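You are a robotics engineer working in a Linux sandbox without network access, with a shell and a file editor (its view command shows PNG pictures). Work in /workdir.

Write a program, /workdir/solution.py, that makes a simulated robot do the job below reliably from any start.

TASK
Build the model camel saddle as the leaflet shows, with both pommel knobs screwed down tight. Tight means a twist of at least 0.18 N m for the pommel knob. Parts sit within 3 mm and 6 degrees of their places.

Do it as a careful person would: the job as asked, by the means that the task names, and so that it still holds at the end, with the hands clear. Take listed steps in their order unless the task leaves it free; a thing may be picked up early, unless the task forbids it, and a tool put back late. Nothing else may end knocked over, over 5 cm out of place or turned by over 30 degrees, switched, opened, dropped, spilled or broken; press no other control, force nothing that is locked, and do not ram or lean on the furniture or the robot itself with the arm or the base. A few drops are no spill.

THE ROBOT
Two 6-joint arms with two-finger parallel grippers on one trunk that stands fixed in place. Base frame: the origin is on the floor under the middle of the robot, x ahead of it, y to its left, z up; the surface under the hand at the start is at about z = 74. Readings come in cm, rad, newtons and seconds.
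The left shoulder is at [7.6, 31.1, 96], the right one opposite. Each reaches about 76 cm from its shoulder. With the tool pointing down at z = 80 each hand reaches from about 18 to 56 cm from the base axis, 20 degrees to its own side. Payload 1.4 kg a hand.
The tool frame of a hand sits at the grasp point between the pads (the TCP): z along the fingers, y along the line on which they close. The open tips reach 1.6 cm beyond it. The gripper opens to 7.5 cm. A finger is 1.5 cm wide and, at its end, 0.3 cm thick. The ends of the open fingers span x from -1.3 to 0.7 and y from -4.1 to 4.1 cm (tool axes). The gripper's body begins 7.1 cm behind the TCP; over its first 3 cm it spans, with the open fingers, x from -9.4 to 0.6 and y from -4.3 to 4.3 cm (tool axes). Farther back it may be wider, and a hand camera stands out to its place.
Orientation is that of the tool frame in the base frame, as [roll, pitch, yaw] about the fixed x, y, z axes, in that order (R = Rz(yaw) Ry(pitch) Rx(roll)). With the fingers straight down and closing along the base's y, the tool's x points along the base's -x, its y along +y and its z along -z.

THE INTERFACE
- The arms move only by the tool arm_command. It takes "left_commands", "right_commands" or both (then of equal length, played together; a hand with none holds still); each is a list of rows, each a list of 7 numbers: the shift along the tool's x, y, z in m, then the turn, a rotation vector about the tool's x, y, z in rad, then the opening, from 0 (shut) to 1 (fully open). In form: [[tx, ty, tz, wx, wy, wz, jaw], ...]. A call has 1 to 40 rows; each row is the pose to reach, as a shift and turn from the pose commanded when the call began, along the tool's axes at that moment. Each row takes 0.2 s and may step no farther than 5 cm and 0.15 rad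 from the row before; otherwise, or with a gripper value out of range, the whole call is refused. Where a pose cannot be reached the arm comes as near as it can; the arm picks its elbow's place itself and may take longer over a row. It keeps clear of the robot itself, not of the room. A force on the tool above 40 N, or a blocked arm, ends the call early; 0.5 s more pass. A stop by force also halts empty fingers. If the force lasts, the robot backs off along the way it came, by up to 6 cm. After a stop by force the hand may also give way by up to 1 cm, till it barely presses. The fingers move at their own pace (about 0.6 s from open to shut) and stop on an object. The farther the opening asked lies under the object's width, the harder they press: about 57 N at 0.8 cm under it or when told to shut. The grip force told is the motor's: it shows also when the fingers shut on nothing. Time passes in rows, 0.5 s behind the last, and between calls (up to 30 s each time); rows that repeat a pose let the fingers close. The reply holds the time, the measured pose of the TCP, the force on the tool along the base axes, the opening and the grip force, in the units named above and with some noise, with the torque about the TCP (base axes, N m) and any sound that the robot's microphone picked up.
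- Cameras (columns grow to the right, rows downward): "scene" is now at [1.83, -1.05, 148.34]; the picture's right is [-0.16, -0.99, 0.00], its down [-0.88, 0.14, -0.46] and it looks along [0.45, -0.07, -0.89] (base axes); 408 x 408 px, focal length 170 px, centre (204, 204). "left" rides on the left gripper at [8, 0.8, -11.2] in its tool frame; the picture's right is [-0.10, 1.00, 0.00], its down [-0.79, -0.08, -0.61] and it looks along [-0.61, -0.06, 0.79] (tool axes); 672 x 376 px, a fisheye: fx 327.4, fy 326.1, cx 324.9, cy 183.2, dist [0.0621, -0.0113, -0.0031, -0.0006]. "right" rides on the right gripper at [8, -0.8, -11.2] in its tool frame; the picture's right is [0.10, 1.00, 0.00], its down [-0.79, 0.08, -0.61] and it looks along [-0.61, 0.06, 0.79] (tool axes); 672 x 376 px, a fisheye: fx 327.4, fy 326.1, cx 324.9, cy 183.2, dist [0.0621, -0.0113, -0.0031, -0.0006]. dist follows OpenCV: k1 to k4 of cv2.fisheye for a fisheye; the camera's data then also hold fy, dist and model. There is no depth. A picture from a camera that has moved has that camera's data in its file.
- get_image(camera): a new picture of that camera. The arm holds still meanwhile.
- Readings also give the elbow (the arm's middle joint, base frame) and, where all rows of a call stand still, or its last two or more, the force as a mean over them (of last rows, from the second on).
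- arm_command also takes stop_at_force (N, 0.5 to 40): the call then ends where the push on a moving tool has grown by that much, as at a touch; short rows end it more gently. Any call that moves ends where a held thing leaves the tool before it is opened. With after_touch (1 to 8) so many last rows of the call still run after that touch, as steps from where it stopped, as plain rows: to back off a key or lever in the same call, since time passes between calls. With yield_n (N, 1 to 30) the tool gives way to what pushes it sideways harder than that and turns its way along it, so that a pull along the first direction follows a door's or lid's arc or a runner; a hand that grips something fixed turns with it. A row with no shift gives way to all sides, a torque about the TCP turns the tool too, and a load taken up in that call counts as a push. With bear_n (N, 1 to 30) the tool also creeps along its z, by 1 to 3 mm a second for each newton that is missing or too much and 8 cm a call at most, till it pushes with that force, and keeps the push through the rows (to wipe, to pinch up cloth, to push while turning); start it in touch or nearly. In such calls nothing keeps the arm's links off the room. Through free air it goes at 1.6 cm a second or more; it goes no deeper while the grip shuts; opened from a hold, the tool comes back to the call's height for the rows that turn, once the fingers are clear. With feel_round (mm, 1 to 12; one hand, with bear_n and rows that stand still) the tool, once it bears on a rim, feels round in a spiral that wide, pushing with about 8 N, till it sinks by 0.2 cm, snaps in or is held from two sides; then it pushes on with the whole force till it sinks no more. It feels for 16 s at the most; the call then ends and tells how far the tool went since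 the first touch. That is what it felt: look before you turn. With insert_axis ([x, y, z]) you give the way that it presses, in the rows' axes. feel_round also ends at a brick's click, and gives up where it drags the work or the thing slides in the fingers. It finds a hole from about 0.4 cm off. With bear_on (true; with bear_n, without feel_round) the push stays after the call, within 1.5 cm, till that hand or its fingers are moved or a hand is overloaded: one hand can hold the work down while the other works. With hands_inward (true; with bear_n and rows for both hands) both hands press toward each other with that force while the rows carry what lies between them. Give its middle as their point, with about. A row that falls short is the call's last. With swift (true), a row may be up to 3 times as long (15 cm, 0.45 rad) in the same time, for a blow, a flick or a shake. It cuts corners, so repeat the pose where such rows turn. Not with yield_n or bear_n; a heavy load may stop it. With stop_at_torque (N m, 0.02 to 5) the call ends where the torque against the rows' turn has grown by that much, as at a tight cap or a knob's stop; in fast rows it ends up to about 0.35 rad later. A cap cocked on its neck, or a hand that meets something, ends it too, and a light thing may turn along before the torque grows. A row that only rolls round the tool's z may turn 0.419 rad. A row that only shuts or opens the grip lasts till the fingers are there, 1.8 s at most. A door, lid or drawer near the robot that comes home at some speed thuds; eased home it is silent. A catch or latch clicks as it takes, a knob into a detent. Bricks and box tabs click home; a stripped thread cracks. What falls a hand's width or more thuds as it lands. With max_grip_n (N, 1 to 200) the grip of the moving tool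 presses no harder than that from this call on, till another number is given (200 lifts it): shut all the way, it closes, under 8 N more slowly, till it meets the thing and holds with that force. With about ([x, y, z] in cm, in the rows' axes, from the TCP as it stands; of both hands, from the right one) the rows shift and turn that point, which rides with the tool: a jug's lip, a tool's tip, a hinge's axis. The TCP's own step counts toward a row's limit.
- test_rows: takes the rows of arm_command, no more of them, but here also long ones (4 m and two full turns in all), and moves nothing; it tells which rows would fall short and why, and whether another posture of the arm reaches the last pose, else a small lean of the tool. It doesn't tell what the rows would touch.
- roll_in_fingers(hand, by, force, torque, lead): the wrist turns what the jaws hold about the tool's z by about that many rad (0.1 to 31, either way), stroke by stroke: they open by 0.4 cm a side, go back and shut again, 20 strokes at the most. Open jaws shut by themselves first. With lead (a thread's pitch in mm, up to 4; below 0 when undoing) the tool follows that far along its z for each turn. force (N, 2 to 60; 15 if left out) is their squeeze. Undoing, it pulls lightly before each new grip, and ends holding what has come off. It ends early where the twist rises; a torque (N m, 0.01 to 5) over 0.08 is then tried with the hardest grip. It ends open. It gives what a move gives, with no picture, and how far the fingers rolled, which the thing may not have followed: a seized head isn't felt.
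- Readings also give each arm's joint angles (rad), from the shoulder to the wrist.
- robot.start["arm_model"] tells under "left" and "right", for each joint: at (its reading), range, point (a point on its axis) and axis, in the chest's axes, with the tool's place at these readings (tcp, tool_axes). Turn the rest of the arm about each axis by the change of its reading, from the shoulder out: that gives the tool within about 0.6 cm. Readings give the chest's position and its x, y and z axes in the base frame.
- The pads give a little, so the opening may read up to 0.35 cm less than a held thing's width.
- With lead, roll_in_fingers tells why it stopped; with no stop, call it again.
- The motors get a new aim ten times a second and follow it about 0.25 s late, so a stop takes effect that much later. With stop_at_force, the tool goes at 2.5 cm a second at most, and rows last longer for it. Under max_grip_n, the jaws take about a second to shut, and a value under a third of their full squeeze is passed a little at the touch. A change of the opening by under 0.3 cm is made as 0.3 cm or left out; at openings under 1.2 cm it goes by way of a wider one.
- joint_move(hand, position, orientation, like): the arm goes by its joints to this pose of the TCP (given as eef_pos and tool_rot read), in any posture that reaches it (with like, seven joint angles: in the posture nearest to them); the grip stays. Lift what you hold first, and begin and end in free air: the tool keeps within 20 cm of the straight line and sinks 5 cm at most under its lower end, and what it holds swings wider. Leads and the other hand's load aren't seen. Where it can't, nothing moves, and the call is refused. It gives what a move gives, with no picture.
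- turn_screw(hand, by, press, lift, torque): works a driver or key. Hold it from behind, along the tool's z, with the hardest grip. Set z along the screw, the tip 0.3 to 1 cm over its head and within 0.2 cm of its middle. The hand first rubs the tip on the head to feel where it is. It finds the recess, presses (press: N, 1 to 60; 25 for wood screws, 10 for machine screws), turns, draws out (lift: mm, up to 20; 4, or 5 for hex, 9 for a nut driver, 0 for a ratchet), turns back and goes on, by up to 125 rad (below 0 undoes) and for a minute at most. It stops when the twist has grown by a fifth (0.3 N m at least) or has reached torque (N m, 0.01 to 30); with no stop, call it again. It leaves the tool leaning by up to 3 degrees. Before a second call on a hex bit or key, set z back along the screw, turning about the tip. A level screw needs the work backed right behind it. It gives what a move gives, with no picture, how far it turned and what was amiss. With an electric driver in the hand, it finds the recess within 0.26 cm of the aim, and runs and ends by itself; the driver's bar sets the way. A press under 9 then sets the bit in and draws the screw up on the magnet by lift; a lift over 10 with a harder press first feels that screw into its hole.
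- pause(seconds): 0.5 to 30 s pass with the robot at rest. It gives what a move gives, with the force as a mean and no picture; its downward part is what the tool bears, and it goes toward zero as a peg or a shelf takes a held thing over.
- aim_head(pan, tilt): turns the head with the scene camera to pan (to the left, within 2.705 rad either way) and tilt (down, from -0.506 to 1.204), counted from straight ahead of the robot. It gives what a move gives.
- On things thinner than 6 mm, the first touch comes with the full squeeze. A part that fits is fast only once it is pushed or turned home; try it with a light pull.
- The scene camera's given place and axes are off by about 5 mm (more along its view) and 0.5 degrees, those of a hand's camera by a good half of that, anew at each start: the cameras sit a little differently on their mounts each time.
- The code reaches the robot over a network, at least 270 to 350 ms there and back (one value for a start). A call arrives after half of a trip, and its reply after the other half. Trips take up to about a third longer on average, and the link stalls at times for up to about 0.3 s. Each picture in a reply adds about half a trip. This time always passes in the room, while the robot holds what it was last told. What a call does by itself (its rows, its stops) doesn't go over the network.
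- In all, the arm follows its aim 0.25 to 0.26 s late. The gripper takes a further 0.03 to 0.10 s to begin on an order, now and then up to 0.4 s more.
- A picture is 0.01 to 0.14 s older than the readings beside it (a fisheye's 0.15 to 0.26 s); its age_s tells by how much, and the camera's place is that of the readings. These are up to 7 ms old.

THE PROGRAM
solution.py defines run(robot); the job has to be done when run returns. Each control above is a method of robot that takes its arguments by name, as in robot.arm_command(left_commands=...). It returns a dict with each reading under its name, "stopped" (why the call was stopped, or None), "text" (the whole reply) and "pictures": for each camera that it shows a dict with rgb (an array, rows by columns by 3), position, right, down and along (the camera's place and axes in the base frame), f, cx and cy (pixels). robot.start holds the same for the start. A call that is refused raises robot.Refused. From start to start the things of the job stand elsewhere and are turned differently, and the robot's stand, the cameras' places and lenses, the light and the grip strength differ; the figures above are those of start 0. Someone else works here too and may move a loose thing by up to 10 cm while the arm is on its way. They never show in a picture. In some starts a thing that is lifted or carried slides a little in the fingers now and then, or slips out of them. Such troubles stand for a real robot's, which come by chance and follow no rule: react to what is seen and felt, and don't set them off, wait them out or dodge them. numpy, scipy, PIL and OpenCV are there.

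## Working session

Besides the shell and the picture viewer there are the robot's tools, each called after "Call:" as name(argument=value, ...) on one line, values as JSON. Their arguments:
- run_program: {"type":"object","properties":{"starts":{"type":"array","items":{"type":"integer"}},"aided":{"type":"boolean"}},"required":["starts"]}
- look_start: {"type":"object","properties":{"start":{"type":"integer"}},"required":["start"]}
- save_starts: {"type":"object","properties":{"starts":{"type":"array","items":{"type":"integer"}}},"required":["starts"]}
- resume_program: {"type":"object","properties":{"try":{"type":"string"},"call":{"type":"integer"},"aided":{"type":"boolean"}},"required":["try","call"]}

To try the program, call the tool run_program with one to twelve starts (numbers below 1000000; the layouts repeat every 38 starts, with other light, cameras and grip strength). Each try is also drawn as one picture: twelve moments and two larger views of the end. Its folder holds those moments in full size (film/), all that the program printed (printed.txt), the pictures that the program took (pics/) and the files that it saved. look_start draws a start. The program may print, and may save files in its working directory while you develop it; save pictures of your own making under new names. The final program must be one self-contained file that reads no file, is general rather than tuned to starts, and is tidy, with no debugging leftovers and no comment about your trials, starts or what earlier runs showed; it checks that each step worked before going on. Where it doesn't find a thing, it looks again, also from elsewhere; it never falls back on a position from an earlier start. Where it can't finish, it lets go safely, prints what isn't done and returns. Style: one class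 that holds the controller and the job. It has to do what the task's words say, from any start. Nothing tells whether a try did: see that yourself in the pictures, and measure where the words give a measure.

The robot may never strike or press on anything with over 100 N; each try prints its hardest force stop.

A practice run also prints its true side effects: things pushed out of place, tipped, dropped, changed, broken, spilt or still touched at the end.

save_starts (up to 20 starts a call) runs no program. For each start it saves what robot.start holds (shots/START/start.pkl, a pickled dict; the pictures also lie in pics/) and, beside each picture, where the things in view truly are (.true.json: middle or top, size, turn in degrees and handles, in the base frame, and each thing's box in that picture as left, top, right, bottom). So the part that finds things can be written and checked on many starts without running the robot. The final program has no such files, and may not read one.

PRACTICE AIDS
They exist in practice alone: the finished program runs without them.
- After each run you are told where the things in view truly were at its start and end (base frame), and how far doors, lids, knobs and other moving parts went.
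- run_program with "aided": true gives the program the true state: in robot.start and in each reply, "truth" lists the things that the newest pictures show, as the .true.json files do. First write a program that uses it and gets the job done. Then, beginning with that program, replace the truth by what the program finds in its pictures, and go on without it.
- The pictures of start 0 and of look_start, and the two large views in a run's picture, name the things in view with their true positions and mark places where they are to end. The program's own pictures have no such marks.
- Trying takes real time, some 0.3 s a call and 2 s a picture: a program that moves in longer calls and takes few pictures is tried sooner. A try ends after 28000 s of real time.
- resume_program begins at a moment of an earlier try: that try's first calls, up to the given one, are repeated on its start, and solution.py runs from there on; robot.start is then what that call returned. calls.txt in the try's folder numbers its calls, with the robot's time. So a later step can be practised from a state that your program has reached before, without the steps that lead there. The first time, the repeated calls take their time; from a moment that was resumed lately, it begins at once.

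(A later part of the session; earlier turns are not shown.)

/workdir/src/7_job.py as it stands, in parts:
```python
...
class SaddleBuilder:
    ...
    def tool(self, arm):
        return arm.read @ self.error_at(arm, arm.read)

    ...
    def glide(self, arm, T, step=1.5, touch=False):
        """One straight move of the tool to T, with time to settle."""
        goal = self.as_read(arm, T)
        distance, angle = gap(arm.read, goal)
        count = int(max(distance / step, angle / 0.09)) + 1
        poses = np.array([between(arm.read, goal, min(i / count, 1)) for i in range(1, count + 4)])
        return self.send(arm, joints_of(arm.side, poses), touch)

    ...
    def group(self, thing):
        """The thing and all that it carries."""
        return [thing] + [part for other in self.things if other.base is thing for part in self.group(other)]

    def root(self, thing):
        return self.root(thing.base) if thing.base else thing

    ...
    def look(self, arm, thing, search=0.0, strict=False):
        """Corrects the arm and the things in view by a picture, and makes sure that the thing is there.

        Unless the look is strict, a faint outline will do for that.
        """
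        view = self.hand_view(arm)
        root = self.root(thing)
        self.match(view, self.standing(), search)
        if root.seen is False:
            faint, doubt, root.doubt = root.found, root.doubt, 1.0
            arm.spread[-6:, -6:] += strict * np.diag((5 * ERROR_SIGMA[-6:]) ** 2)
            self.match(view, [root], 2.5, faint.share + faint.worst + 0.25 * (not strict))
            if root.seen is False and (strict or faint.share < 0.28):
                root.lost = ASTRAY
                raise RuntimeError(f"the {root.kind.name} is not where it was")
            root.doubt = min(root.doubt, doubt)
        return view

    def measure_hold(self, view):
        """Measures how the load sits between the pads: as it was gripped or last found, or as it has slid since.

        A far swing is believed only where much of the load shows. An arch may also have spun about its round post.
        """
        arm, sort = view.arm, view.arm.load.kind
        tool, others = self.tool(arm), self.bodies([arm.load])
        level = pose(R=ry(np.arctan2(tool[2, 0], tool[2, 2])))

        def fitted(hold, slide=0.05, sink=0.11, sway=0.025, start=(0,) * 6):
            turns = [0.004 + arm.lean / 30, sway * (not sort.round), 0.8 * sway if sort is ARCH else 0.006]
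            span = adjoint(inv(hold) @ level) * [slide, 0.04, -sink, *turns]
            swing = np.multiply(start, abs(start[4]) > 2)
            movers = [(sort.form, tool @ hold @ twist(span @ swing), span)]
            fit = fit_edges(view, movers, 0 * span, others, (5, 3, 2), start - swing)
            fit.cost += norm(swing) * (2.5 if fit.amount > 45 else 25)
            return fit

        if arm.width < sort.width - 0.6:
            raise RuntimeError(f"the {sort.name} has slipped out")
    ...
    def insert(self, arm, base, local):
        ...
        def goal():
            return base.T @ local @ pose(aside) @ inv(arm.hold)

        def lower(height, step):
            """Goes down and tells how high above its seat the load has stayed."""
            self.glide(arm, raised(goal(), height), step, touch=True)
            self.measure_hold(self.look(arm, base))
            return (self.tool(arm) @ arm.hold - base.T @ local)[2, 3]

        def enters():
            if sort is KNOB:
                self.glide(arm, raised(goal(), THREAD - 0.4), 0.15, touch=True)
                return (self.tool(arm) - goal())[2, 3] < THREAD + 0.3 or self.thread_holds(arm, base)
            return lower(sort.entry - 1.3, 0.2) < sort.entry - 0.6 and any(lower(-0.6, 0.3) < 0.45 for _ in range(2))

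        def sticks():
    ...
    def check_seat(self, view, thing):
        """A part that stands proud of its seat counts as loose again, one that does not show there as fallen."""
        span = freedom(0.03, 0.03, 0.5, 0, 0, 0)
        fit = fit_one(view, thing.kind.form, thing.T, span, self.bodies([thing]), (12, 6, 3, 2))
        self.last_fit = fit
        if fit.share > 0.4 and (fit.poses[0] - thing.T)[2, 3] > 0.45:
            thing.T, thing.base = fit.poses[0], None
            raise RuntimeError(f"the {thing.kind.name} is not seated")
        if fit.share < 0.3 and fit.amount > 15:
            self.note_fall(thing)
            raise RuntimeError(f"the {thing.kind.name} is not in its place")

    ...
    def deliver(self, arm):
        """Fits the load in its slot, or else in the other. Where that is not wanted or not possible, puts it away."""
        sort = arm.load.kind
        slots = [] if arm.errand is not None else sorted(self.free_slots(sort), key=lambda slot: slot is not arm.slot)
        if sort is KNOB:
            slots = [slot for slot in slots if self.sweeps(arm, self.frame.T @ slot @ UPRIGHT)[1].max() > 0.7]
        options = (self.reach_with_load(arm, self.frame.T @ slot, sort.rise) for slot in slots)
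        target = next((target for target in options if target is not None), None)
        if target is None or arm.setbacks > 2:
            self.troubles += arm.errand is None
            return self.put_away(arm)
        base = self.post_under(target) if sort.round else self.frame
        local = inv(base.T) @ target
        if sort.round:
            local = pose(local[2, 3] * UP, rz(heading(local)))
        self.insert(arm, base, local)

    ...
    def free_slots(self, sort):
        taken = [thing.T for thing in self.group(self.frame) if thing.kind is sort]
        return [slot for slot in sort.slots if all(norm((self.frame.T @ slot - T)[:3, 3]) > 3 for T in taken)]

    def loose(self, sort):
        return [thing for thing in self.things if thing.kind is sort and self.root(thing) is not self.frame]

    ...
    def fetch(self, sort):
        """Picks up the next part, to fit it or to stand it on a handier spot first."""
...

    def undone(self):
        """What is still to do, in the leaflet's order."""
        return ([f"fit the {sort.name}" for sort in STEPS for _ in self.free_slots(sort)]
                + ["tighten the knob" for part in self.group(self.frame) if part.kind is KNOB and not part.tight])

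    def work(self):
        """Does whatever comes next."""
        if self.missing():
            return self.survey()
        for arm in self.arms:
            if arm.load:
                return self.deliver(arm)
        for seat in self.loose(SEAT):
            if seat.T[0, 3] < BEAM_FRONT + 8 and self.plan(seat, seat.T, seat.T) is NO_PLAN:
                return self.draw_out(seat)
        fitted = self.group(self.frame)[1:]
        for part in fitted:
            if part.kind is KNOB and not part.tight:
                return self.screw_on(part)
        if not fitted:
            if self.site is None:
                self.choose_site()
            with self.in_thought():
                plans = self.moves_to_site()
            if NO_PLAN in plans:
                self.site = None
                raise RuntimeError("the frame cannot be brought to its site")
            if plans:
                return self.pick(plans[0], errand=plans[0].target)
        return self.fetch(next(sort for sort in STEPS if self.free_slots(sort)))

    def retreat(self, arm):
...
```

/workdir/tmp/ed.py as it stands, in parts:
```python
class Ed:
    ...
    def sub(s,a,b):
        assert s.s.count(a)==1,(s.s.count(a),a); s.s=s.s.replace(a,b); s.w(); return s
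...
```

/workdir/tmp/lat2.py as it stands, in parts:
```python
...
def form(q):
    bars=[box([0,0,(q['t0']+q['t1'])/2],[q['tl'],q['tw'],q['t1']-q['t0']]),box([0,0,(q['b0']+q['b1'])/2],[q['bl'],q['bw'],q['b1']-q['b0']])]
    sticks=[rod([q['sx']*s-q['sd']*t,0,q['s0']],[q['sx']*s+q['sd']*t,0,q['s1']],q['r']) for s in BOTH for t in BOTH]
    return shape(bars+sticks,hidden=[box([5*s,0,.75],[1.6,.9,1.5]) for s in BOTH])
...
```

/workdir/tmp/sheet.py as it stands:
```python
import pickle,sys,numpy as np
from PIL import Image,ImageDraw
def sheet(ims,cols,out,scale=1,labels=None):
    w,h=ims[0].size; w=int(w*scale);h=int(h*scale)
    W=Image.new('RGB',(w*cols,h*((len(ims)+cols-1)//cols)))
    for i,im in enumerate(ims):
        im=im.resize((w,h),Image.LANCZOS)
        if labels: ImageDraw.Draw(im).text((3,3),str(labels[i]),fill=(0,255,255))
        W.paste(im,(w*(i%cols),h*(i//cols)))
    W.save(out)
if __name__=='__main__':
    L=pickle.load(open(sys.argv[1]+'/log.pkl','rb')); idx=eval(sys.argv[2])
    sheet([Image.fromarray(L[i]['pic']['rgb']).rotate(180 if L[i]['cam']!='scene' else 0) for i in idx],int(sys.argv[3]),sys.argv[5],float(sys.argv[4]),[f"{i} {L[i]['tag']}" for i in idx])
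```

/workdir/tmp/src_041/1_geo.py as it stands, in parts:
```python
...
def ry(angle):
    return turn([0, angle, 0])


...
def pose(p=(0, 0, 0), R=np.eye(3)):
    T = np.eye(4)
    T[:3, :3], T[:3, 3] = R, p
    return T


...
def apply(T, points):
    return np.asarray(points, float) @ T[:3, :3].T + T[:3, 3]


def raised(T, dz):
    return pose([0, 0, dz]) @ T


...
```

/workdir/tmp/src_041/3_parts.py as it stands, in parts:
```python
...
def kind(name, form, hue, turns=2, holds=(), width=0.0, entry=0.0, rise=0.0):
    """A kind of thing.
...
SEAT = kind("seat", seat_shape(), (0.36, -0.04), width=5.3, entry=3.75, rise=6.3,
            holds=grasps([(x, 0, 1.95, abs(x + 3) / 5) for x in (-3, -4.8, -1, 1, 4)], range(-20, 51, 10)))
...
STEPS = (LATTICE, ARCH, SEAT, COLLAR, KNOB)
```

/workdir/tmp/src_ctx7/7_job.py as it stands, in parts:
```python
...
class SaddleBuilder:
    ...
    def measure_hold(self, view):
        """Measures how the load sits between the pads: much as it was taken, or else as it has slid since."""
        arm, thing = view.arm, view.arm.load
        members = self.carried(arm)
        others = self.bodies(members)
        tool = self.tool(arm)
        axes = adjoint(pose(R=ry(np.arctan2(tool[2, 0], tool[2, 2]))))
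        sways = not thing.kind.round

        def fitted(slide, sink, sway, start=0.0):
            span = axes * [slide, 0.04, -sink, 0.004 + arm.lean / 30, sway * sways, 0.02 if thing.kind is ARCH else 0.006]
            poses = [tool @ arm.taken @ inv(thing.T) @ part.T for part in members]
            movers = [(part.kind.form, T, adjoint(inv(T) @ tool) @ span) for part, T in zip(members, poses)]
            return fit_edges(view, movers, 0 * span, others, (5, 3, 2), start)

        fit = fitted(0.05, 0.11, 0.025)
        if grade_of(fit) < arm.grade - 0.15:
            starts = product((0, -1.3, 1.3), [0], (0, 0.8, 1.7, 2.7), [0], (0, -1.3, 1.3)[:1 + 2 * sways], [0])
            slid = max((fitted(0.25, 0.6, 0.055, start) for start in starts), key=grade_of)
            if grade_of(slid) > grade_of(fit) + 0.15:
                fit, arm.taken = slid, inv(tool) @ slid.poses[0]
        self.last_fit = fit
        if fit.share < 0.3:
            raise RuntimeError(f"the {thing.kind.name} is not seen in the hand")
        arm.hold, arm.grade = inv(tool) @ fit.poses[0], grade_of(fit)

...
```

```bash
cd /workdir && sed -n 877,1030p src/7_job.py; cat src/3_parts.py
```

```text
    def sweeps(self, arm, T):
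        """For turns of the tool from T about the upright through it: how far it could then go on clockwise."""
        turns = (0.5 - np.arange(64) * np.pi / 32) % (2 * np.pi) - 0.5
        place = [*T[:2, 3], TABLE + KNOB_SEAT + UPRIGHT[2, 3]]
        tools = pose(place) @ poses_of(0, turns[:, None] * UP) @ pose(R=T[:3, :3])
        cloud = self.cloud([arm.load, *self.group(self.frame)])
        joints = self.joints(arm, tools)
        free = np.isfinite(self.reach_cost(arm, tools, KNOB.rise, MIN_SLACK / 2))
        free &= slack(joints) > MIN_SLACK / (1 + self.strain)
        free[free] = [self.room(arm, angles, KNOB.hand, cloud, 2)[1] > 1 for angles in joints[free]]
        return turns, np.array([np.argmin(np.roll(free, -i)) - 1 for i in range(64)]) * np.pi / 32

    def widest_sweep(self, arm, T, within=np.inf):
        """The turn from T to the start of the longest stroke that ends within the given angle of T."""
        turns, lengths = self.sweeps(arm, T)
        lengths[turns > lengths + within] = 0
        if lengths.max() < 0.6:
            raise RuntimeError("the hand has no room to turn the knob")
        return turns[lengths.argmax()]

    def thread_holds(self, arm, post):
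        """Tells by a light, short pull whether the knob has taken the thread: post and collar then come along."""
        before = self.tool(arm)
        for height in (0.8, 1.1):
            if (self.tool(arm) - before)[2, 3] < 0.55:
                self.glide(arm, raised(before, height), 0.2, touch=True)
        view, rise = self.hand_view(arm), (self.tool(arm) - before)[2, 3]
        parts = [part for part in self.group(self.frame) if norm((part.T - post.T)[:2, 3]) < 2]
        span = freedom(0.05, 0.05, 0.1, 0, 0, 0)

        def fitted(height):
            movers = [(part.kind.form, raised(part.T, height), adjoint(inv(part.T) @ post.T) @ span) for part in parts]
            return fit_edges(view, movers, 0 * span, self.bodies(parts), (4, 3, 2))

        stayed, lifted = fitted(0), fitted(rise)
        self.last_fit = (stayed, lifted, rise)
        holds = lifted.share > stayed.share + 0.03
        if holds:
            self.glide(arm, raised(before, -0.3), 0.2, touch=True)
        return holds

    def turning_cost(self, arm, T):
        """For one or many poses of a knob on its stud: how short the strokes there would be."""
        free = np.isfinite(self.reach_cost(arm, T[..., None, :, :] @ KNOB.gives[0], PICK_RISE)).sum(-1)
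        return np.where(free >= 5 - self.strain, 0.25 * (10 - free) + np.maximum(6 - free, 0), np.inf)

    def stroke(self, arm, start, axis, idle, careful):
        """Turns the gripped knob clockwise about the point `axis` till it is tight or the wrist can go no farther.

        The hand presses down, so that the frame does not turn along. `idle` collects the torques of the free thread.
        Returns the angle turned and the twist reached.
        """
        length = self.sweeps(arm, start)[1][0]
        angle = torque = force = press = 0.0
        while angle < length and torque < TIGHT:
            if careful or torque > 0.08:
                step, press = 0.1, np.clip(press + 0.4 * (force < HOLD_DOWN), 1.8, 3.4)
            else:
                step, press = 0.4, 0.8
            angles = np.minimum(angle + step * np.array([0, 0.2, 0.4, 0.6, 0.8, 1, 1, 1]), length)
            path = pose(axis - press * UP) @ poses_of(0, -angles[:, None] * UP) @ pose(-axis) @ start
            reply = self.send(arm, self.joints(arm, path), touch=True)
            force, readings = reply[arm.name + "_contact_force"][2], [reply[arm.name + "_torque"][2]]
            usual = np.median(idle[:60])
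            if readings[0] - usual > 0.05:
                readings += [self.robot.pause(seconds=0.5)[arm.name + "_torque"][2] for _ in range(3)]
            angle, torque = angles[-1], np.mean(readings) - usual
            careful &= angle < 0.5
            idle.append(readings[0])
        return angle, torque

    def screw(self, arm, knob, take):
        """Screws down the knob, gripped with the tool at `take`, till a fresh grip finds it tight at once."""
        idle, total, torque = [0.0, 0.03, 0.06], 0.0, 0.0
        while total < 2 * THREAD / LEAD * 2 * np.pi:
            was_tight = torque >= TIGHT
            angle, torque = self.stroke(arm, knob.T @ take, knob.T[:3, 3], idle, torque > 0.08)
            total += max(angle, 0.5)
            knob.T[2, 3] = max(knob.T[2, 3] - angle * LEAD / (2 * np.pi), self.frame.T[2, 3] + KNOB_SEAT)
            knob.tight = was_tight and torque >= TIGHT and angle < 0.45
            self.glide(arm, raised(self.tool(arm), -0.1), touch=True)
            self.set_jaw(arm, KNOB.opening)
            if knob.tight:
                return self.move(arm, raised(self.tool(arm), PICK_RISE))
            take = pose(R=rz(heading(inv(knob.T) @ self.tool(arm) @ pose(R=DOWN)))) @ UPRIGHT
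            back = self.widest_sweep(arm, knob.T @ take, 0.5)
            turns = np.linspace(0, back, int(abs(back) / 0.09) + 2)
            self.send(arm, self.joints(arm, knob.T @ poses_of(0, turns[:, None] * UP) @ take))
            take = pose(R=rz(back)) @ take
            self.look(arm, knob, 1.0)
            self.come_down(arm, knob, lambda: knob.T @ take, (0,), 0.15)
            self.shut_on(arm, knob)
        raise RuntimeError("the knob does not get tight")

    def screw_on(self, knob):
        """Takes up the work on a knob that is on its stud but not yet tight."""
        take = UPRIGHT
        arm = max(self.arms, key=lambda arm: self.sweeps(arm, knob.T @ take)[1].max())
        take = pose(R=rz(self.widest_sweep(arm, knob.T @ take))) @ take
        self.reach_round(arm, knob, take)
        self.shut_on(arm, knob)
        self.screw(arm, knob, take)

    # ------------------------------------------------------------ the frame's place

    def free_slots(self, sort):
        taken = [thing.T for thing in self.group(self.frame) if thing.kind is sort]
        return [slot for slot in sort.slots if all(norm((self.frame.T @ slot - T)[:3, 3]) > 3 for T in taken)]

    def loose(self, sort):
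        return [thing for thing in self.things if thing.kind is sort and self.root(thing) is not self.frame]

    @contextmanager
    def in_thought(self):
        """Things that are rearranged within are put back afterwards."""
        saved = [(thing.T, thing.base) for thing in self.things]
        yield
        for thing, (T, base) in zip(self.things, saved):
            thing.T, thing.base = T, base

    def ways(self, sort):
        """For each loose part and free slot: the plan to bring it straight there, and its cost or a detour's."""
        for thing in self.loose(sort):
            for slot in self.free_slots(sort):
                target = self.frame.T @ slot
                plan = self.plan(thing, thing.T, target)
                cost = plan.cost
                if cost > regrip_cost(sort):
                    ends = [min(self.plan(thing, T, T).cost, HOPELESS) for T in (thing.T, target)]
                    cost = min(cost, regrip_cost(sort) + ends[0] / 2 + ends[1])
                yield Record(cost=min(cost, 2 * HOPELESS), thing=thing, slot=slot, plan=plan)

    def best_way(self, sort):
        """The way to bring a part after which the other one of its sort follows best; `total` is the cost of both."""
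        best = None
        for way in sorted(self.ways(sort), key=cost_of):
            if not best or way.cost + 0.3 < best.total:
                with self.in_thought():
                    way.thing.T, way.thing.base = self.frame.T @ way.slot, self.frame
                    way.total = way.cost + min((other.cost for other in self.ways(sort)), default=0)
                if not best or way.total < best.total - 0.1:
                    best = way
        return best

    def room_at(self, sites, thing):
        """How far a thing is from the saddle on each of the sites."""
        cloud = apply(thing.T, thing.kind.form.cloud[::3])
        return np.array([-depth_in(FOOTPRINT, apply(inv(site), cloud)).max() for site in sites])

    def movable(self):
        return [thing for thing in self.standing() if thing.kind in STEPS]

    def assemble(self, sort):
        """Puts the parts of a sort in their slots, in thought."""
# ---------------------------------------------------------------- the things

DIAMOND = 2.635


def frame_shape():
    rails = [box([0, 6 * s, 1.2], [24.98, 3.26, 2.4], 0.2) for s in BOTH]
    bars = [box([11 * s, 0, 0.7], [1.85, 10, 1.4], 0.15) for s in BOTH]
    mortises = [edge for i in BOTH for j in BOTH for x, length, width in ((8.8, 1.38, 1.8), (5.0, 1.74, 1.0))
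                for edge in rim_of_hole(rectangle(i * x, j * 6.0, 2.4, length, width))]
    return shape(rails + bars, mortises)


def lattice_shape():
    bars = [box([0, 0, 6.69], [13.58, 1.28, 1.14]), box([0, 0, 1.9], [13.54, 1.28, 0.8])]
    sticks = [rod([3.05 * s - 2.42 * t, 0, 2.35], [3.05 * s + 2.42 * t, 0, 6.17], 0.31) for s in BOTH for t in BOTH]
    return shape(bars + sticks, hidden=[box([5 * s, 0, 0.75], [1.6, 0.9, 1.5]) for s in BOTH])


def arch_shape():
    outlines = ([(4.84, 1.5), (7.16, 1.5), (7.16, 6.73), (4.84, 6.46), (4.84, 5.96)],
                [(4.84, 5.96), (7.16, 6.73), (2.6, 11.28), (0, 11.28), (0, 9.0)])
    legs = [solid([(0.865 * t, s * y, z) for y, z in outline for t in BOTH]) for outline in outlines for s in BOTH]
    post = [lathe([(0.78, 11.2), (0.78, 15.0)]), lathe([(0.3, 14.9), (0.3, 16.35), (0.18, 16.55)])]
    return shape(legs + post, hidden=[box([0, 6 * s, 0.75], [1.3, 1.75, 1.5]) for s in BOTH])


def seat_shape():
    half = [(10.78, 0), (10.78, 1.69), (9.78, 2.69), (8.8, 2.69), (7.8, 2.69), (6.8, 2.69), (6.8, 0)]
    outer = half + [(x, -y) for x, y in half[5:0:-1]]
    inner = ring(0.93, 0, (8.8, 0), 12)[:, :2]
    ends = [solid([(s * x, y, z) for x, y in (outer[k - 1], outer[k], inner[k - 1], inner[k]) for z in (0, 1.14)])
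            for k in range(12) for s in BOTH]
    diamond = np.array([[1, 0, 0], [0, 0.92, 0], [-1, 0, 0], [0, -0.92, 0]])
    pattern = [edge for x in DIAMOND * np.arange(-2, 3) for loop in (0.71 * diamond, 1.29 * diamond[::-1])
               for edge in rim_of_hole(loop + [x, 0, 2.7])]
    return shape(ends + [box([0, 0, 0.57], [13.6, 5.38, 1.14]), box([0, 0, 1.65], [13.03, 5.13, 2], 0.45)], pattern)


def grasps(spots, pitches, yaws=(0,), leans=(0,)):
    """(cost, tool on taking, tool when holding) in the thing's axes, for spots (x, y, z, cost) and angles in degrees.

    The pitch is forward, about the closing line. A lean is sideways: the thing follows it once it is lifted.
    """
    return [(spot[3] + abs(pitch) / 100 + (pitch / 50) ** 2 + abs(yaw) / 80 + abs(lean) / 10,
             *(pose(spot[:3], rx(rad(angle)) @ rz(rad(yaw)) @ ry(-rad(pitch)) @ DOWN) for angle in (lean, 0)))
            for spot, pitch, yaw, lean in product(spots, pitches, yaws, leans)]


def kind(name, form, hue, turns=2, holds=(), width=0.0, entry=0.0, rise=0.0):
    """A kind of thing.

    `hue`: how red and how yellow it is (None for white); `turns`: the count of its poses that look alike;
    `width`: the jaws' opening on it; `entry`: the depth of its fit; `rise`: the height it is fitted from.
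    """
    opening = min(width + 2.4, FULL_OPENING)
    turns = np.array([pose(R=rz(2 * np.pi * i / turns)) for i in range(turns)])
    holds = sorted(holds, key=lambda hold: hold[0])
    takes, gives = (np.array([turns @ hold[i] for hold in holds]) for i in (1, 2))
    return Record(name=name, form=form, hue=hue, turns=turns, round=len(turns) > 2, entry=entry, rise=rise,
                  costs=np.array([hold[0] for hold in holds]), takes=takes, gives=gives,
                  awkward=np.zeros(gives.shape[:2]), slots=[], falls=[],
                  width=width, opening=opening, hand=hand_solids(opening))


def on_end(sort, T):
    """Whether a thing at this pose looks alike from all sides."""
    return sort.round and abs(T[2, 2]) > 0.9


FRAME = kind("frame", frame_shape(), (0.27, 0.09), width=3.2,
             holds=grasps([(x, 6 * s, 2.0, abs(x) / 8) for x in (0, -3, 3, -6) for s in BOTH], (-20, 0, 20, 35, 45)))
LATTICE = kind("side lattice", lattice_shape(), (0.22, 0.08), width=1.22, entry=1.5, rise=3.6,
               holds=grasps([(x, 0, 6.7, abs(x + 1.5) / 5) for x in (-1.5, 0, -3.5, -5.3, 2)], range(-20, 61, 10))
               + grasps([(-1.5, 0, 6.7, 1.2), (-5.3, 0, 6.7, 1.6)], (0, 20, 40), leans=(-22, -15, -8, 8, 15, 22)))
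ARCH = kind("arch", arch_shape(), (0.2, 0.3), width=1.56, entry=1.5, rise=3.6,
            holds=grasps([(0, 0, 13.4, 0)], (-15, 0, 15, 30, 45, 55, 63, 70, 77), (0, -30, 30, -55, 55))
            + grasps([(-0.8, 0, 13.7, 2)], (50, 58, 75, 90, 105)))
SEAT = kind("seat", seat_shape(), (0.36, -0.04), width=5.3, entry=3.75, rise=6.3,
            holds=grasps([(x, 0, 1.95, abs(x + 3) / 5) for x in (-3, -4.8, -1, 1, 4)], range(-20, 51, 10)))
ROUND_GRASPS = (grasps([(0, 0, 2.3, 0)], (-35, -20, 0, 15, 30, 45, 55)) + grasps([(0, 0, 3.1, 1)], (-20, 0))
                + grasps([(-0.8, 0, 3.0, 1)], (46, 49, 53, 58)))
FALLEN_GRASPS = (grasps([(0.8, 0, 2.9, 4)], (-41, -37)) + grasps([(-0.7, 0, 2.3, 2)], (72, 90, 115))
                 + grasps([(0.7, 0, 1.2, 0)], (-128,)))
COLLAR = kind("collar", shape([lathe([(1.05, 0), (1.14, 0.1), (1.16, 2.88), (1.06, 3.0)], np.pi)], spacing=0.2),
              (0.17, 0.47), turns=16, width=2.25, entry=2.5, rise=5.05, holds=ROUND_GRASPS + FALLEN_GRASPS)
KNOB = kind("knob", shape([lathe([(1.13, 0), (1.13, 1.63)]),
                           lathe([(1.55, 1.53), (1.67, 1.8), (1.67, 2.76), (0.99, 3.14)], rad(80))]),
            (0.2, 0.15), turns=16, width=3.3, entry=1.05, rise=3.2, holds=ROUND_GRASPS + FALLEN_GRASPS)
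ARCH_RACK = kind("arch rack", shape([box([0, 0, 1.32], [11, 15.92, 2.64], 0.16)]), (0.07, -0.04))
LATTICE_RACK = kind("lattice rack", shape([box([0, 0, 1.28], [14.94, 9.96, 2.56])]), (0.07, -0.04))
LEAFLET = kind("leaflet", shape([solid([(21.05 * s, y + t, z) for s in BOTH for t in (0, 0.3)
                                        for y, z in ((-9.5, 0.5), (5.25, 26.55))])], spacing=0.7), None, turns=1)
LEAFLET.form.dark = False
FLAT = (LATTICE, ARCH)
UPRIGHT = KNOB.gives[0, 0]
HOOKS = np.array([half_turn @ pose([8.8 * i - 0.15, 3.85 * j, 1.9], DOWN)
                  for half_turn, i, j in product(SEAT.turns, BOTH, BOTH)])

# Costs of fitting, by grasp and turn: a hand that is pitched far or faces outward looks over the frame.
SEAT.awkward += 50 * np.maximum(-SEAT.gives[..., 2, 0] - 0.2, 0) ** 2
ARCH.awkward += 6 * np.maximum(ARCH.gives[..., 0, 2] / ARCH.gives[..., 2, 2] - 0.3, 0)
ARCH.awkward[(ARCH.awkward > 1.3) | (ARCH.gives[..., 2, 2] > -0.5)] = np.inf
ARCH.awkward += 50 * np.maximum(ARCH.gives[..., 2, 2] + 0.85, 0) ** 2
# A camera that does not stand out beyond a lattice's end sees only its upper bar.
LATTICE.awkward += 0.4 * np.clip(9.3 - np.abs(LATTICE.gives[..., 0, :] @ [8, 0, -11.2, 1]), 0, 3)

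# How round parts may lie after a fall: on their side or, a knob, on its head.
COLLAR.falls = [pose([-1.5, 0, 1.15], ry(rad(90)))]
KNOB.falls = [pose([-1.5, 0, 1.07], ry(rad(72))), pose([-1.5, 0, 1.67], ry(rad(90))), pose([0, 0, 3.14], ry(np.pi))]

# How flat parts may roughly stand, lean or lie after a fall, on the table or on something: (lift, tilt).
LATTICE.falls = [pose(lift * UP, R) for lift, R in ((0.5, rx(0)), (2.2, rx(0)), (1.3, ry(0.22)), (2.2, rx(0.5)),
                                                    (0.5, rx(1.1)), (2.5, rx(1.1)), (0.8, rx(1.57)), (3, rx(1.57)),
                                                    (3, rx(2)))]
ARCH.falls = [pose(lift * UP, R) for lift, R in ((0.5, ry(0)), (2.2, ry(0)), (1.5, rx(0.18)), (2, ry(0.4)),
                                                 (2, ry(0.8)), (0.6, ry(1.2)), (3, ry(1.3)), (0.9, ry(1.57)),
                                                 (3.3, ry(1.7)))]

# Where parts stand in the axes of what carries them.
RACKS = [(ARCH_RACK, ARCH, [pose([3.2 * s, 0, 1.1]) for s in BOTH]),
         (LATTICE_RACK, LATTICE, [pose([0, 3.0 * s, 1.1]) for s in BOTH])]
KNOB_SEAT = 16.4
LATTICE.slots = [pose([0, 6 * s, 0.9]) for s in BOTH]
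ARCH.slots = [half_turn @ pose([-8.8, 0, 0.9]) for half_turn in ARCH.turns]
SEAT.slots = [pose([0, 0, 12.2])]
COLLAR.slots = [pose([8.8 * s, 0, 13.4]) for s in BOTH]
KNOB.slots = [pose([8.8 * s, 0, KNOB_SEAT]) for s in BOTH]
STEPS = (LATTICE, ARCH, SEAT, COLLAR, KNOB)
```

```bash
cd /workdir && cat tmp/devjob.py; cat tmp/ins2.py; cat tmp/simall.sh; cat tmp/ed.py; cat tmp/build.py
```

```text
import pickle, time, traceback
np.set_printoptions(precision=2, suppress=True, linewidth=200)
NAMES = {'saddle frame': FRAME, 'arch rack': ARCH_RACK, 'lattice rack': LATTICE_RACK, 'saddle seat': SEAT, 'pommel collar': COLLAR,
         'pommel knob': KNOB, 'side lattice': LATTICE, 'saddle arch': ARCH, 'leaflet': LEAFLET}
def truthT(t): return pose([t['centre'][0], t['centre'][1], t['foot_top_z'][0]], rz(rad(t['yaw'])))
def six(T): return untwist(T) * [1, 1, 1, 57.3, 57.3, 57.3]
NOTES = open('notes.txt' if 'KIND_DEV' not in globals() else '/dev/null', 'w')
class Tap:
    def __init__(s, robot): s.r = robot; s.n = 0; s.start = robot.start; s.Refused = robot.Refused; s.last = robot.start; s.truth = robot.start.get('truth', [])
    def __getattr__(s, name):
        def f(**kw):
            r = getattr(s.r, name)(**kw); s.n += 1; s.last = r
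            if r.get('truth'): s.truth = r['truth']
            return r
        return f
class Dev(SaddleBuilder):
    def __init__(s, robot):
        s.log = []; s.depth = 0; R = Tap(robot)
        if 'left' not in R.start.get('pictures', {}) or 'right' not in R.start['pictures']:
            R.start = dict(R.pause(seconds=1)); R.start['pictures'] = {}; R.start['truth'] = []
            for c in ('left', 'right', 'scene'):
                r = R.get_image(camera=c); R.start['pictures'].update(r['pictures']); R.start['truth'] += r.get('truth') or []
        super().__init__(R)
    def p(s, *a): print(f'[{s.robot.n}]', *a, file=NOTES, flush=True)
    def snap(s):
        return dict(arms=[dict(vars(a), load=None if a.load is None else s.things.index(a.load)) for a in s.arms],
                    things=[dict(vars(t), tag=None, found=None, kind=t.kind.name, base=None if t.base is None else s.things.index(t.base)) for t in s.things])
    def send(s, arm, path, *a, **o):
        r = super().send(arm, path, *a, **o); poses = [tool_of(arm.side, path[-1])]
        odd = {k: v for k, v in r.items() if v and not k.startswith(('left_', 'right_', 'chest', 'head', 'time', 'text', 'truth', 'pictures')) and 'allow' not in k}
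        s.log.append(dict(n=s.robot.n, what='send', arm=arm.name, goal=poses[-1], read=arm.read, aim=arm.aim, touch=bool(a and a[0] or o.get('touch')), last=path[-1] - path[max(len(path) - 6, 0)], force=r[arm.name + '_contact_force']))
        if VERBOSE > 2 or odd and not o.get("stop_at_torque"): s.p('  send', arm.name, len(poses), 'miss', six(pose(-poses[-1][:3, 3]) @ arm.read @ pose(R=poses[-1][:3, :3].T)), 'F', r[arm.name + '_contact_force'], 'w', arm.width, odd or '')
        return r
    def picture(s, camera):
        v = super().picture(camera)
        s.log.append(dict(n=s.robot.n, what='pic', cam=camera, truth=s.robot.last.get('truth'), **s.snap())); return v
    def match(s, view, things, *a):
        top = not s.depth; s.depth += 1; C = view.T; T0 = [t.T for t in things]; t0 = time.process_time()
        try: super().match(view, things, *a)
        finally: s.depth -= 1
        if top:
            s.log.append(dict(n=s.robot.n, what='match', cam=view.T, **s.snap()))
            if VERBOSE > 1 or any(t.seen is False for t in things):
                s.p('  match', view.arm.name[0], 'cam', six(inv(C) @ view.T).round(1), ' '.join(f"{t.kind.name.replace(' ', '')[-7:]}{'' if t.seen else '!!'}:{t.found.share:.2f}/{t.found.worst:.2f}n{t.found.amount:.0f}d{norm((t.T - T)[:3, 3]):.1f}" for t, T in zip(things, T0) if t.seen is not None), f'{time.process_time() - t0:.1f}s')
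    def held_error(s, a):
        """true place of the load less the believed one, in the load's axes, gauge taken from the nearest big thing"""
        s.bodies(); tr = s.robot.last.get('truth') or []; L = a.load
        c = [t for t in tr if NAMES.get(t['name']) is L.kind]
        ref = [(norm((o.T - L.T)[:2, 3]), o.T @ inv(min(truthT(t) @ o.kind.turns, key=lambda A: gap(A, o.T)[1]))) for o in s.standing() if not o.kind.round
               for t in tr if NAMES.get(t['name']) is o.kind and norm((truthT(t) - o.T)[:3, 3]) < 2]
        if not c: return ''
        G = min(ref, key=lambda r: r[0])[1] if ref else np.eye(4)
        t = min(c, key=lambda t: norm((truthT(t) - L.T)[:3, 3])); C = L.kind.form.hull.middle
        return f"true-believed {apply(inv(L.T) @ G, t['centre']) - C} yaw {wrap(t['yaw'] - np.degrees(heading(inv(G) @ L.T)), 180) * (not L.kind.round):.1f} tilt {t['tilt']}/{np.degrees(np.arccos(min(L.T[2, 2], 1))):.1f}"
    def measure_hold(s, view):
        a = view.arm; H = a.hold; K = a.taken
        try: super().measure_hold(view)
        finally:
            f = s.last_fit
            if VERBOSE > 1 or norm((a.hold - H)[:3, 3]) > .25 or K is not a.taken: s.p('  hold' + '*' * (K is not a.taken), a.load.kind.name, f'{f.share:.2f} {f.worst:.2f} n{f.amount:.0f} c{f.cost:.0f}', six(inv(K) @ a.hold), s.held_error(a))
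            s.log.append(dict(n=s.robot.n, what='hold', cam=view.T, **s.snap()))
    def come_down(s, arm, thing, goal, heights, *a):
        n = s.robot.n; ok = super().come_down(arm, thing, goal, heights, *a); G = raised(goal(), heights[-1]); T = s.tool(arm)
        s.log.append(dict(n=s.robot.n, what='down', more=(s.robot.n - n) // 2 - len(heights), err=s.held_error(arm) if arm.load else ''))
        if VERBOSE > 1 or (s.robot.n - n) // 2 - len(heights) > 4: s.p(' down' if ok else ' BLOCKED', (s.robot.n - n) // 2 - len(heights), 'more; miss', T[:3, 3] - G[:3, 3], six(T @ inv(G))[3:], s.held_error(arm) if arm.load else '')
        return ok
    def pick(s, plan, slot=None, errand=None):
        arm, thing, take = plan.arm, plan.thing, plan.take
        s.p('PICK', arm.name[0], thing.kind.name, thing.T[:2, 3].round(), 'at', take[:2, 3].round(1), 'pitch', round(np.degrees(np.arccos(-take[2, 2]))), 'yaw', round(np.degrees(heading(take @ pose(R=DOWN)))), f'cost {plan.cost:.1f}')
        super().pick(plan, slot, errand)
        if VERBOSE > 1: s.p(' picked w', arm.width, 'error', six(s.error_at(arm, arm.read)))
    def spot(s, view, thing, radius):
        was = thing.lost; T = thing.T; super().spot(view, thing, radius)
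        if thing.T is not T:
            c = [norm((truthT(t) - thing.T)[:3, 3]) for t in s.robot.truth if NAMES.get(t['name']) is thing.kind]
            if VERBOSE > 1 or was < 99 or c and min(c) > 2: s.p('found', thing.kind.name, thing.T[:2, 3].round(1), view.arm and view.arm.name, 'moved', round(min(norm((T - thing.T)[:3, 3]), 99), 1), 'err', c and round(min(c), 1))
    def calibrate(s, arm):
        M = arm.mount
        try: super().calibrate(arm)
        finally: s.p('calib', arm.name[0], six(inv(M) @ arm.mount)[:3], 'err', six(s.error_at(arm, arm.read)).round(1))
    def thread_holds(s, arm, post):
        r = super().thread_holds(arm, post); a, b, rise = s.last_fit
        s.p(f'  pull {r} stayed {a.share:.2f} lifted {b.share:.2f} n{a.amount:.0f} rise {rise:.2f}', [round(t['foot_top_z'][0] - TABLE, 1) for t in s.robot.truth if t['name'] in ('saddle arch', 'pommel knob')]); return r
    def survey(s):
        super().survey(); s.p('surveyed')
    def check_seat(s, view, thing):
        T = thing.T
        try: super().check_seat(view, thing)
        finally:
            f = s.last_fit; s.log.append(dict(n=s.robot.n, what='seat', kind=thing.kind.name, share=f.share, dz=(f.poses[0] - T)[2, 3]))
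            if VERBOSE > 1 or f.share < .45 or abs((f.poses[0] - T)[2, 3]) > .2: s.p(f'  seat {f.share:.2f} dz {(f.poses[0] - T)[2, 3]:.2f}')
    def attempt(s, action, *a):
        def g(*a):
            try: action(*a)
            except Exception as x:
                s.p('TROUBLE', " < ".join(f"{f.name}:{f.lineno}" for f in traceback.extract_tb(x.__traceback__)[::-1][:9] if f.name not in ('g', 'work')).replace('SaddleBuilder', '')); raise
        if action == s.retreat: return super().attempt(action, *a)
        return super().attempt(g, *a)
    def stroke(s, arm, start, axis, idle, careful):
        r = super().stroke(arm, start, axis, idle, careful)
        if r[1] > .08: s.p('  stroke', np.array(r), 'F', s.log[-1].get('force'), 'idle', np.array([np.median(idle), np.std(idle[:60]), len(idle)]), 'lag', np.degrees(joints_of(arm.side, arm.aim) - s.joints(arm))[5].round(1))
        return r
    def set_down(s, arm, target):
        s.p('SET DOWN', target[:3, 3], round(np.degrees(heading(target)))); super().set_down(arm, target)
    def insert(s, arm, base, local):
        n = len([e for e in s.log if e['what'] == 'down']); k = arm.load.kind
        super().insert(arm, base, local); D = [e for e in s.log if e['what'] == 'down'][n:]
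        if k is not KNOB and len(D) > 1: s.p('INSERT tries', len(D), D[0]['err'])
    def show(s):
        tr = s.robot.truth; fr = [t for t in tr if t['name'] == 'saddle frame']
        if fr:
            B = inv(truthT(fr[0])); o = ''
            for t in tr:
                q = apply(B, [*t['centre'][:2], t['foot_top_z'][0]])
                if abs(q[0]) < 12 and abs(q[1]) < 8 and t is not fr[0]: o += f" {t['name'].split()[1]}{q} y{wrap(t['yaw'] - fr[0]['yaw'], 180):.0f} t{t['tilt']}"
            s.p(' truth frame', fr[0]['centre'][:2], fr[0]['yaw'], o)
    def build(s):
        try: super().build()
        except Exception as x: s.p("FAILED", repr(x), " < ".join(f"{f.name}:{f.lineno}" for f in traceback.extract_tb(x.__traceback__)[::-1][:7]))
        finally: s.show(); pickle.dump(s.log, open('log.pkl', 'wb'))
def run(robot): Dev(robot).build()
VERBOSE = 1
exec(open('tmp/dev.py').read())
S={}
for d in sorted(glob.glob('runs/03[4-9]_*')+glob.glob('runs/04[058]_*')):
    try: L=pickle.load(open(d+'/log.pkl','rb'))
    except Exception: continue
    for i,e in enumerate(L):
        if e['what']=='down' and e['err'] and e['more']>=0:
            H=[q for q in L[i:i+30] if q['what']=='hold' and q['n'] in (e['n']+2,e['n']+4)]
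            if not H or H[0]['n']!=e['n']+2: continue
            a=next(a for a in H[0]['arms'] if a['load'] is not None);t=H[0]['things'][a['load']];k=KIND[t['kind']]
            if k is KNOB: continue
            C=k.form.hull.corners;h=apply(t['T'],C)[:,2]-C[:,2]-TABLE-k.slots[0][2,3]-k.entry
            S.setdefault(k.name,[]).append((round(float(h.max()),2),round(float(t['T'][2,3]-TABLE-k.slots[0][2,3]-k.entry),2),d[5:8]+'_'+d[-3:],e['n']))
for k,v in S.items():
    v=[x for x in v if x[1]<-.6];print(k,len(v),np.percentile([x[0] for x in v],[5,50,90]),sorted(v)[::-1][:9])
export OMP_NUM_THREADS=1 OPENBLAS_NUM_THREADS=1
python3 tmp/${3:-sim}.py "list($1)[::2]" $2 > tmp/o1.txt 2>&1 &
python3 tmp/${3:-sim}.py "list($1)[1::2]" $2 > tmp/o2.txt 2>&1; wait; sort -s -n tmp/o1.txt tmp/o2.txt | grep -v "^   *[~^a-z]"
class Ed:
    def __init__(s,f): s.f='/workdir/'+f; s.s=open(s.f).read()
    def sub(s,a,b):
        assert s.s.count(a)==1,(s.s.count(a),a); s.s=s.s.replace(a,b); s.w(); return s
    def cut(s,a,b,new):
        i=s.s.index(a); j=s.s.index(b,i+1) if b else len(s.s); s.s=s.s[:i]+new+s.s[j:]; s.w(); return s
    def w(s): open(s.f,'w').write(s.s)
import sys,glob,re
parts=[open(f).read().rstrip('\n') for f in sorted(glob.glob('/workdir/src/[1-7]_*.py'))]+[open(f'/workdir/tmp/{a}.py').read() for a in sys.argv[1:]]
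text='\n\n\n'.join(parts)+'\n'
if len(sys.argv)==1: text=re.sub(r' *self\.last_fit = .*\n','',text)
open('/workdir/solution.py','w').write(text)
compile(text,'s','exec')
```

```bash
cd /workdir && cp -r src tmp/src_048 && cat > tmp/e49.py <<'EOF'
exec(open('tmp/ed.py').read())
e=Ed('src/7_job.py')
e.sub('''        level = pose(R=ry(np.arctan2(tool[2, 0], tool[2, 2])))

        def fitted(hold, slide=0.05, sink=0.11, sway=0.025, start=(0,) * 6):
''','''        level = pose(R=ry(np.arctan2(tool[2, 0], tool[2, 2])))
        give = 0.22 if sort is SEAT else 0.05

        def fitted(hold, slide=give, sink=2.2 * give, sway=0.025, start=(0,) * 6):
''')
e.sub('''            """Goes down and tells how high above its seat the load has stayed."""
            self.glide(arm, raised(goal(), height), step, touch=True)
            self.measure_hold(self.look(arm, base))
            return (self.tool(arm) @ arm.hold - base.T @ local)[2, 3]
''','''            """Goes down and tells how high above their places the load's corners have stayed."""
            self.glide(arm, raised(goal(), height), step, touch=True)
            self.measure_hold(self.look(arm, base))
            return apply(self.tool(arm) @ arm.hold - base.T @ local, sort.form.hull.corners)[:, 2]
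''')
e.sub('''            return lower(sort.entry - 1.3, 0.2) < sort.entry - 0.6 and any(lower(-0.6, 0.3) < 0.45 for _ in range(2))
''','''            proud = lower(sort.entry - 1.3, 0.2) - sort.entry
            return proud.mean() < -0.6 and proud.max() < -0.25 and any(lower(-0.6, 0.3).mean() < 0.45 for _ in range(2))
''')
e.sub('''            root.doubt = min(root.doubt, doubt)
        return view
''','''            root.doubt = min(root.doubt, doubt)
        if search and root.seen and self.loose(SEAT):
            for part in self.group(root)[1:]:
                self.check_seat(view, part)
        return view
''')
e.sub('''        if fit.share > 0.4 and (fit.poses[0] - thing.T)[2, 3] > 0.45:
''','''        if fit.amount < (15 if thing.kind.round else 40):
            return
        if fit.share > 0.4 and (fit.poses[0] - thing.T)[2, 3] > 0.45:
''')
e.sub('''        if fit.share < 0.3 and fit.amount > 15:
''','''        if fit.share < 0.3:
''')
e.sub('''        slots = [] if arm.errand is not None else sorted(self.free_slots(sort), key=lambda slot: slot is not arm.slot)
''','''        wanted = arm.errand is None and sort is self.next_step()
        slots = sorted(self.free_slots(sort), key=lambda slot: slot is not arm.slot) if wanted else []
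''')
e.sub('''        return self.fetch(next(sort for sort in STEPS if self.free_slots(sort)))
''','''        return self.fetch(self.next_step())
''')
e.sub('''    def undone(self):
''','''    def next_step(self):
        return next((sort for sort in STEPS if self.free_slots(sort)), None)

    def undone(self):
''')
EOF
python3 tmp/e49.py; grep -n "def shape" -A22 src/1_geo.py; grep -n "def solid" -A16 src/1_geo.py; grep -n "def apply" -A4 src/1_geo.py
```

```text
176:def shape(solids, holes=(), hidden=(), spacing=0.3):
177-    """A rigid shape with points along its outer edges. Hidden solids only block the view and the way."""
178-    rows = []
179-    for a, b, n1, n2, kind in [edge for piece in solids for edge in piece.edges] + list(holes):
180-        length = norm(b - a)
181-        count = max(1, int(round(length / spacing)))
182-        if length > 0.12:
183-            for t in (np.arange(count) + 0.5) / count:
184-                rows.append(np.r_[a + t * (b - a), (b - a) / length, n1, n2, kind, length / count])
185-    rows = np.array(rows)
186-    P, N1, N2 = rows[:, :3], rows[:, 6:9], rows[:, 9:12]
187-    keep = np.ones(len(rows), bool)
188-    for piece in solids:
189-        for n, m in ((N1, N2), (N2, N1)):
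190-            inward = unit(m - n * (m * n).sum(1, keepdims=True))
191-            keep &= (depth_in(piece, P + 0.02 * n - 0.01 * inward) < 0.005) | (rows[:, 12] == 2)
192-    rows = rows[keep]
193-    solids = list(solids) + list(hidden)
194-    return Record(solids=solids, P=rows[:, :3], along=rows[:, 3:6], N1=rows[:, 6:9], N2=rows[:, 9:12],
195-                  kind=rows[:, 12].astype(int), length=rows[:, 13], cloud=cloud_of(solids, 2.5 * spacing),
196-                  hull=solid(np.vstack([piece.corners for piece in solids])), dark=True)
197-
198-
106:def solid(points, sharp=rad(55)):
107-    """A convex solid; its edges carry the normals of their faces and a mark if they are sharp."""
108-    points = np.asarray(points, float)
109-    hull = ConvexHull(points)
110-    normals = hull.equations[:, :3]
111-    edges = []
112-    for i, neighbours in enumerate(hull.neighbors):
113-        for k, j in enumerate(neighbours):
114-            if j > i and normals[i] @ normals[j] < 0.9999:
115-                a, b = points[np.delete(hull.simplices[i], k)]
116-                edges.append((a, b, normals[i], normals[j], int(normals[i] @ normals[j] < np.cos(sharp))))
117-    corners = points[hull.vertices]
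118-    middle = (corners.min(0) + corners.max(0)) / 2
119-    return Record(planes=np.unique(hull.equations.round(5), axis=0), edges=edges, corners=corners,
120-                  middle=middle, radius=norm(corners - middle, axis=1).max())
121-
122-
68:def apply(T, points):
69-    return np.asarray(points, float) @ T[:3, :3].T + T[:3, 3]
70-
71-
72-def raised(T, dz):
```

```bash
cd /workdir && python3 tmp/build.py && awk 'length>120' solution.py; python3 -m pyflakes solution.py 2>&1 | head; sed -n 1,60p tmp/sim.py
```

```text
python3.13: No module named pyflakes
exec(open('/workdir/tmp/dev.py').read())
import io,contextlib,traceback
LAY=pickle.load(open('/workdir/tmp/layouts.pkl','rb'))
START=pickle.load(open('/workdir/shots/0/start.pkl','rb'))
class Fake:
    class Refused(Exception): pass
    start=START
    def pause(s,**k): return None
class Sim(SaddleBuilder):
    def __init__(s,n,seed=0,push=None):
        super().__init__(Fake()); L=LAY[n]; s.out=[]; s.rng=np.random.default_rng(seed+100*n); s.push=push; s.views_n=[]
        lf=L['leaflet'] if L['leaflet'] is not None else pose([74,-2,TABLE],rz(rad(-90)))
        T={k:list(v) for k,v in L['T'].items()}; T['leaflet']=[lf]
        if len(T['collar'])<2: T['collar'].append(pose([35,42,TABLE]))
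        for t in s.things:
            if not t.base: s.shift(t,T[t.kind.name].pop()); t.lost=0.
        top=np.vstack([apply(lf,[[x,y,0] for x in (-52,52) for y in (-52,11)])]+[apply(t.T,ring(5,0)) for t in s.things if not t.base and t.kind is not LEAFLET])
        s.table=solid(np.vstack([top-99*UP,top+99*UP]))
        for a in s.arms:
            a.read=a.aim=tool_of(a.side,PARKED*[a.side,1,1,1,1,1]); a.calibrated=True
            a.errors=ERROR_SIGMA*s.rng.normal(size=len(ERROR_SIGMA))*(seed>0); a.errors[-6:]=0
    def note(s,r): return super().note(r) if r else r
    def send(s,arm,path,touch=False,**o):
        q=np.array(path)
        if np.minimum(q-LOWEST,HIGHEST-q).min()<-.03: s.out.append('LIMIT%.2f'%np.minimum(q-LOWEST,HIGHEST-q).min())
        arm.read=arm.aim=tool_of(arm.side,path[-1])
    def set_jaw(s,arm,width): arm.jaw=float(np.clip(width/7.5,0,1)); arm.width=width
    def shut_on(s,arm,t,lean=0): arm.jaw=0; arm.width=t.kind.width
    def draw_out(s,seat):
        s.out.append('HOOK'); super().draw_out(seat); seat.lost=0.; a=[a for a in s.arms if not s.parked(a)][0]
        seat.T=pose([1.7,0,0])@seat.T@pose(R=rz(-.38*np.sign(a.read[1,3]-seat.T[1,3])))
    def hand_view(s,arm):
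        v=Record(**vars(arm.lens)); v.T=s.tool(arm)@arm.mount; v.arm=arm; v.blind=None; return v
    def match(s,view,things,search=0):
        for t in things: t.seen=None
    def look(s,arm,thing,search=0,strict=0):
        v=s.hand_view(arm); v.seen=True
        for t in s.standing(): t.seen=None
        return v
    def come_down(s,arm,thing,goal,heights,*a):
        s.glide(arm,raised(goal(),heights[-1])); v=s.hand_view(arm); v.blind=hidden_by_hand(v,arm.mount,arm.width); G=s.group(s.root(thing))
        n=sum(visible_edges(v,p.kind.form,p.T,s.bodies([p])).weight.sum() for p in G)
        if n<(16 if s.root(thing).kind.round else 80): s.out.append(f'VIEW{n:.0f}')
        return True
    def measure_hold(s,v): pass
    def check_seat(s,v,t): pass
    def screw(s,arm,knob,take):
        s.out[-1]+=f's{s.sweeps(arm,knob.T@take)[1].max():.1f}'; knob.tight=True; s.set_jaw(arm,5.7); s.move(arm,raised(s.tool(arm),PICK_RISE))
    def pick(s,plan,slot=None,errand=None):
        p=-np.degrees(np.arcsin(plan.hold[2,0]));ln=np.degrees(gap(plan.take,plan.hold)[1])
        s.out.append(f"{'' if errand is None else '>'}{plan.thing.kind.name.split()[-1][0].upper()}{plan.arm.name[0]}{round(p)}{f'~{ln:.0f}' if ln>1 else ''}"+(f"({errand[0,3]:.0f},{errand[1,3]:.0f},{np.degrees(heading(errand))%180:.0f})" if errand is not None else '')+(f'c{plan.cost:.1f}' if plan.cost>2.5 else ''))
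        super().pick(plan,slot,errand)
    def approach(s,arm,thing,goal):
        if s.push and s.push(s,s.root(thing),arm):
            s.push=None; t=s.root(thing); cloud=s.cloud(s.group(t)+[arm.load])
            for _ in range(200):
                T=pose(rz(s.rng.uniform(0,7))@[9,0,0])@t.T@pose(R=rz(s.rng.normal(0,.2)))
                if depth_in(t.kind.form.hull,apply(inv(T),cloud)).max()<-1.5 and depth_in(s.table,apply(T,t.kind.form.hull.corners)).min()>0: break
            s.shift(t,T); s.out.append(f'[push {t.kind.name.split()[-1]} {T[0,3]:.0f},{T[1,3]:.0f}]'); raise RuntimeError('pushed')
        return super().approach(arm,thing,goal)
```

```bash
cd /workdir && head -20 tmp/dev.py; time bash tmp/simall.sh "range(4)" 1; python3 tmp/build.py; cp solution.py tmp/solution_049.py
```

```text
import pickle,sys,time,json
from PIL import Image
import glob
for f in sorted(glob.glob('/workdir/src/[1-7]_*.py')): exec(compile(open(f).read(),f,'exec'))
sys.path.insert(0,'/workdir/tmp')
from sheet import sheet
np.set_printoptions(precision=2,suppress=True,linewidth=200)
def load(run):
    import glob
    return pickle.load(open(glob.glob(f'/workdir/runs/{run}*')[0]+'/log.pkl','rb'))
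def overlay(view,bodies,scale=2,crop=None,others=(),pad=20):
    im=cv2.resize(view.rgb,None,fx=scale,fy=scale,interpolation=cv2.INTER_CUBIC);allp=[]
    for i,(f,T) in enumerate(bodies):
        e=visible_edges(view,f,T,[b for j,b in enumerate(bodies) if j!=i]+list(others),most=5000)
        for p,s in zip(e.pixels,e.sign):
            q=(p+.5)*scale-.5
            cv2.circle(im,(int(q[0]*16),int(q[1]*16)),14,(0,255,0) if s else (0,200,255),-1,cv2.LINE_AA,4)
        allp.append(e.pixels)
    im=Image.fromarray(im)
    if crop:
 0 ok 20s >Fl0(34,3,90) Lr0 Lr10 Al0 Al15 Sr10 Cl0 Cl15 Kr0s4.0 >Kr30(48,4,68) Kl0s4.2
 1 ok 26s Lr0 Lr10 Al0 Al15 Sr10 Cl0 Cl15 Kr0s4.1 >Kr0(28,-12,135) Kl0s1.6
 2 ok 25s Ll20 Ll30 Al0 Al15 Sl0 Cl0 Cl0 >Kr0(36,-4,22) Kl0s4.3 >Kr45(36,-4,0) Kl0s4.2
 3 ok 22s >Fr0(29,6,90) Lr10 Lr0 Al0 Al0 Sl10 Cl0 Cl0 Kr0s4.2 >Kr0(28,-12,45) Kl0s4.1
real	0m48.804s
user	1m30.747s
sys	0m2.407s
```

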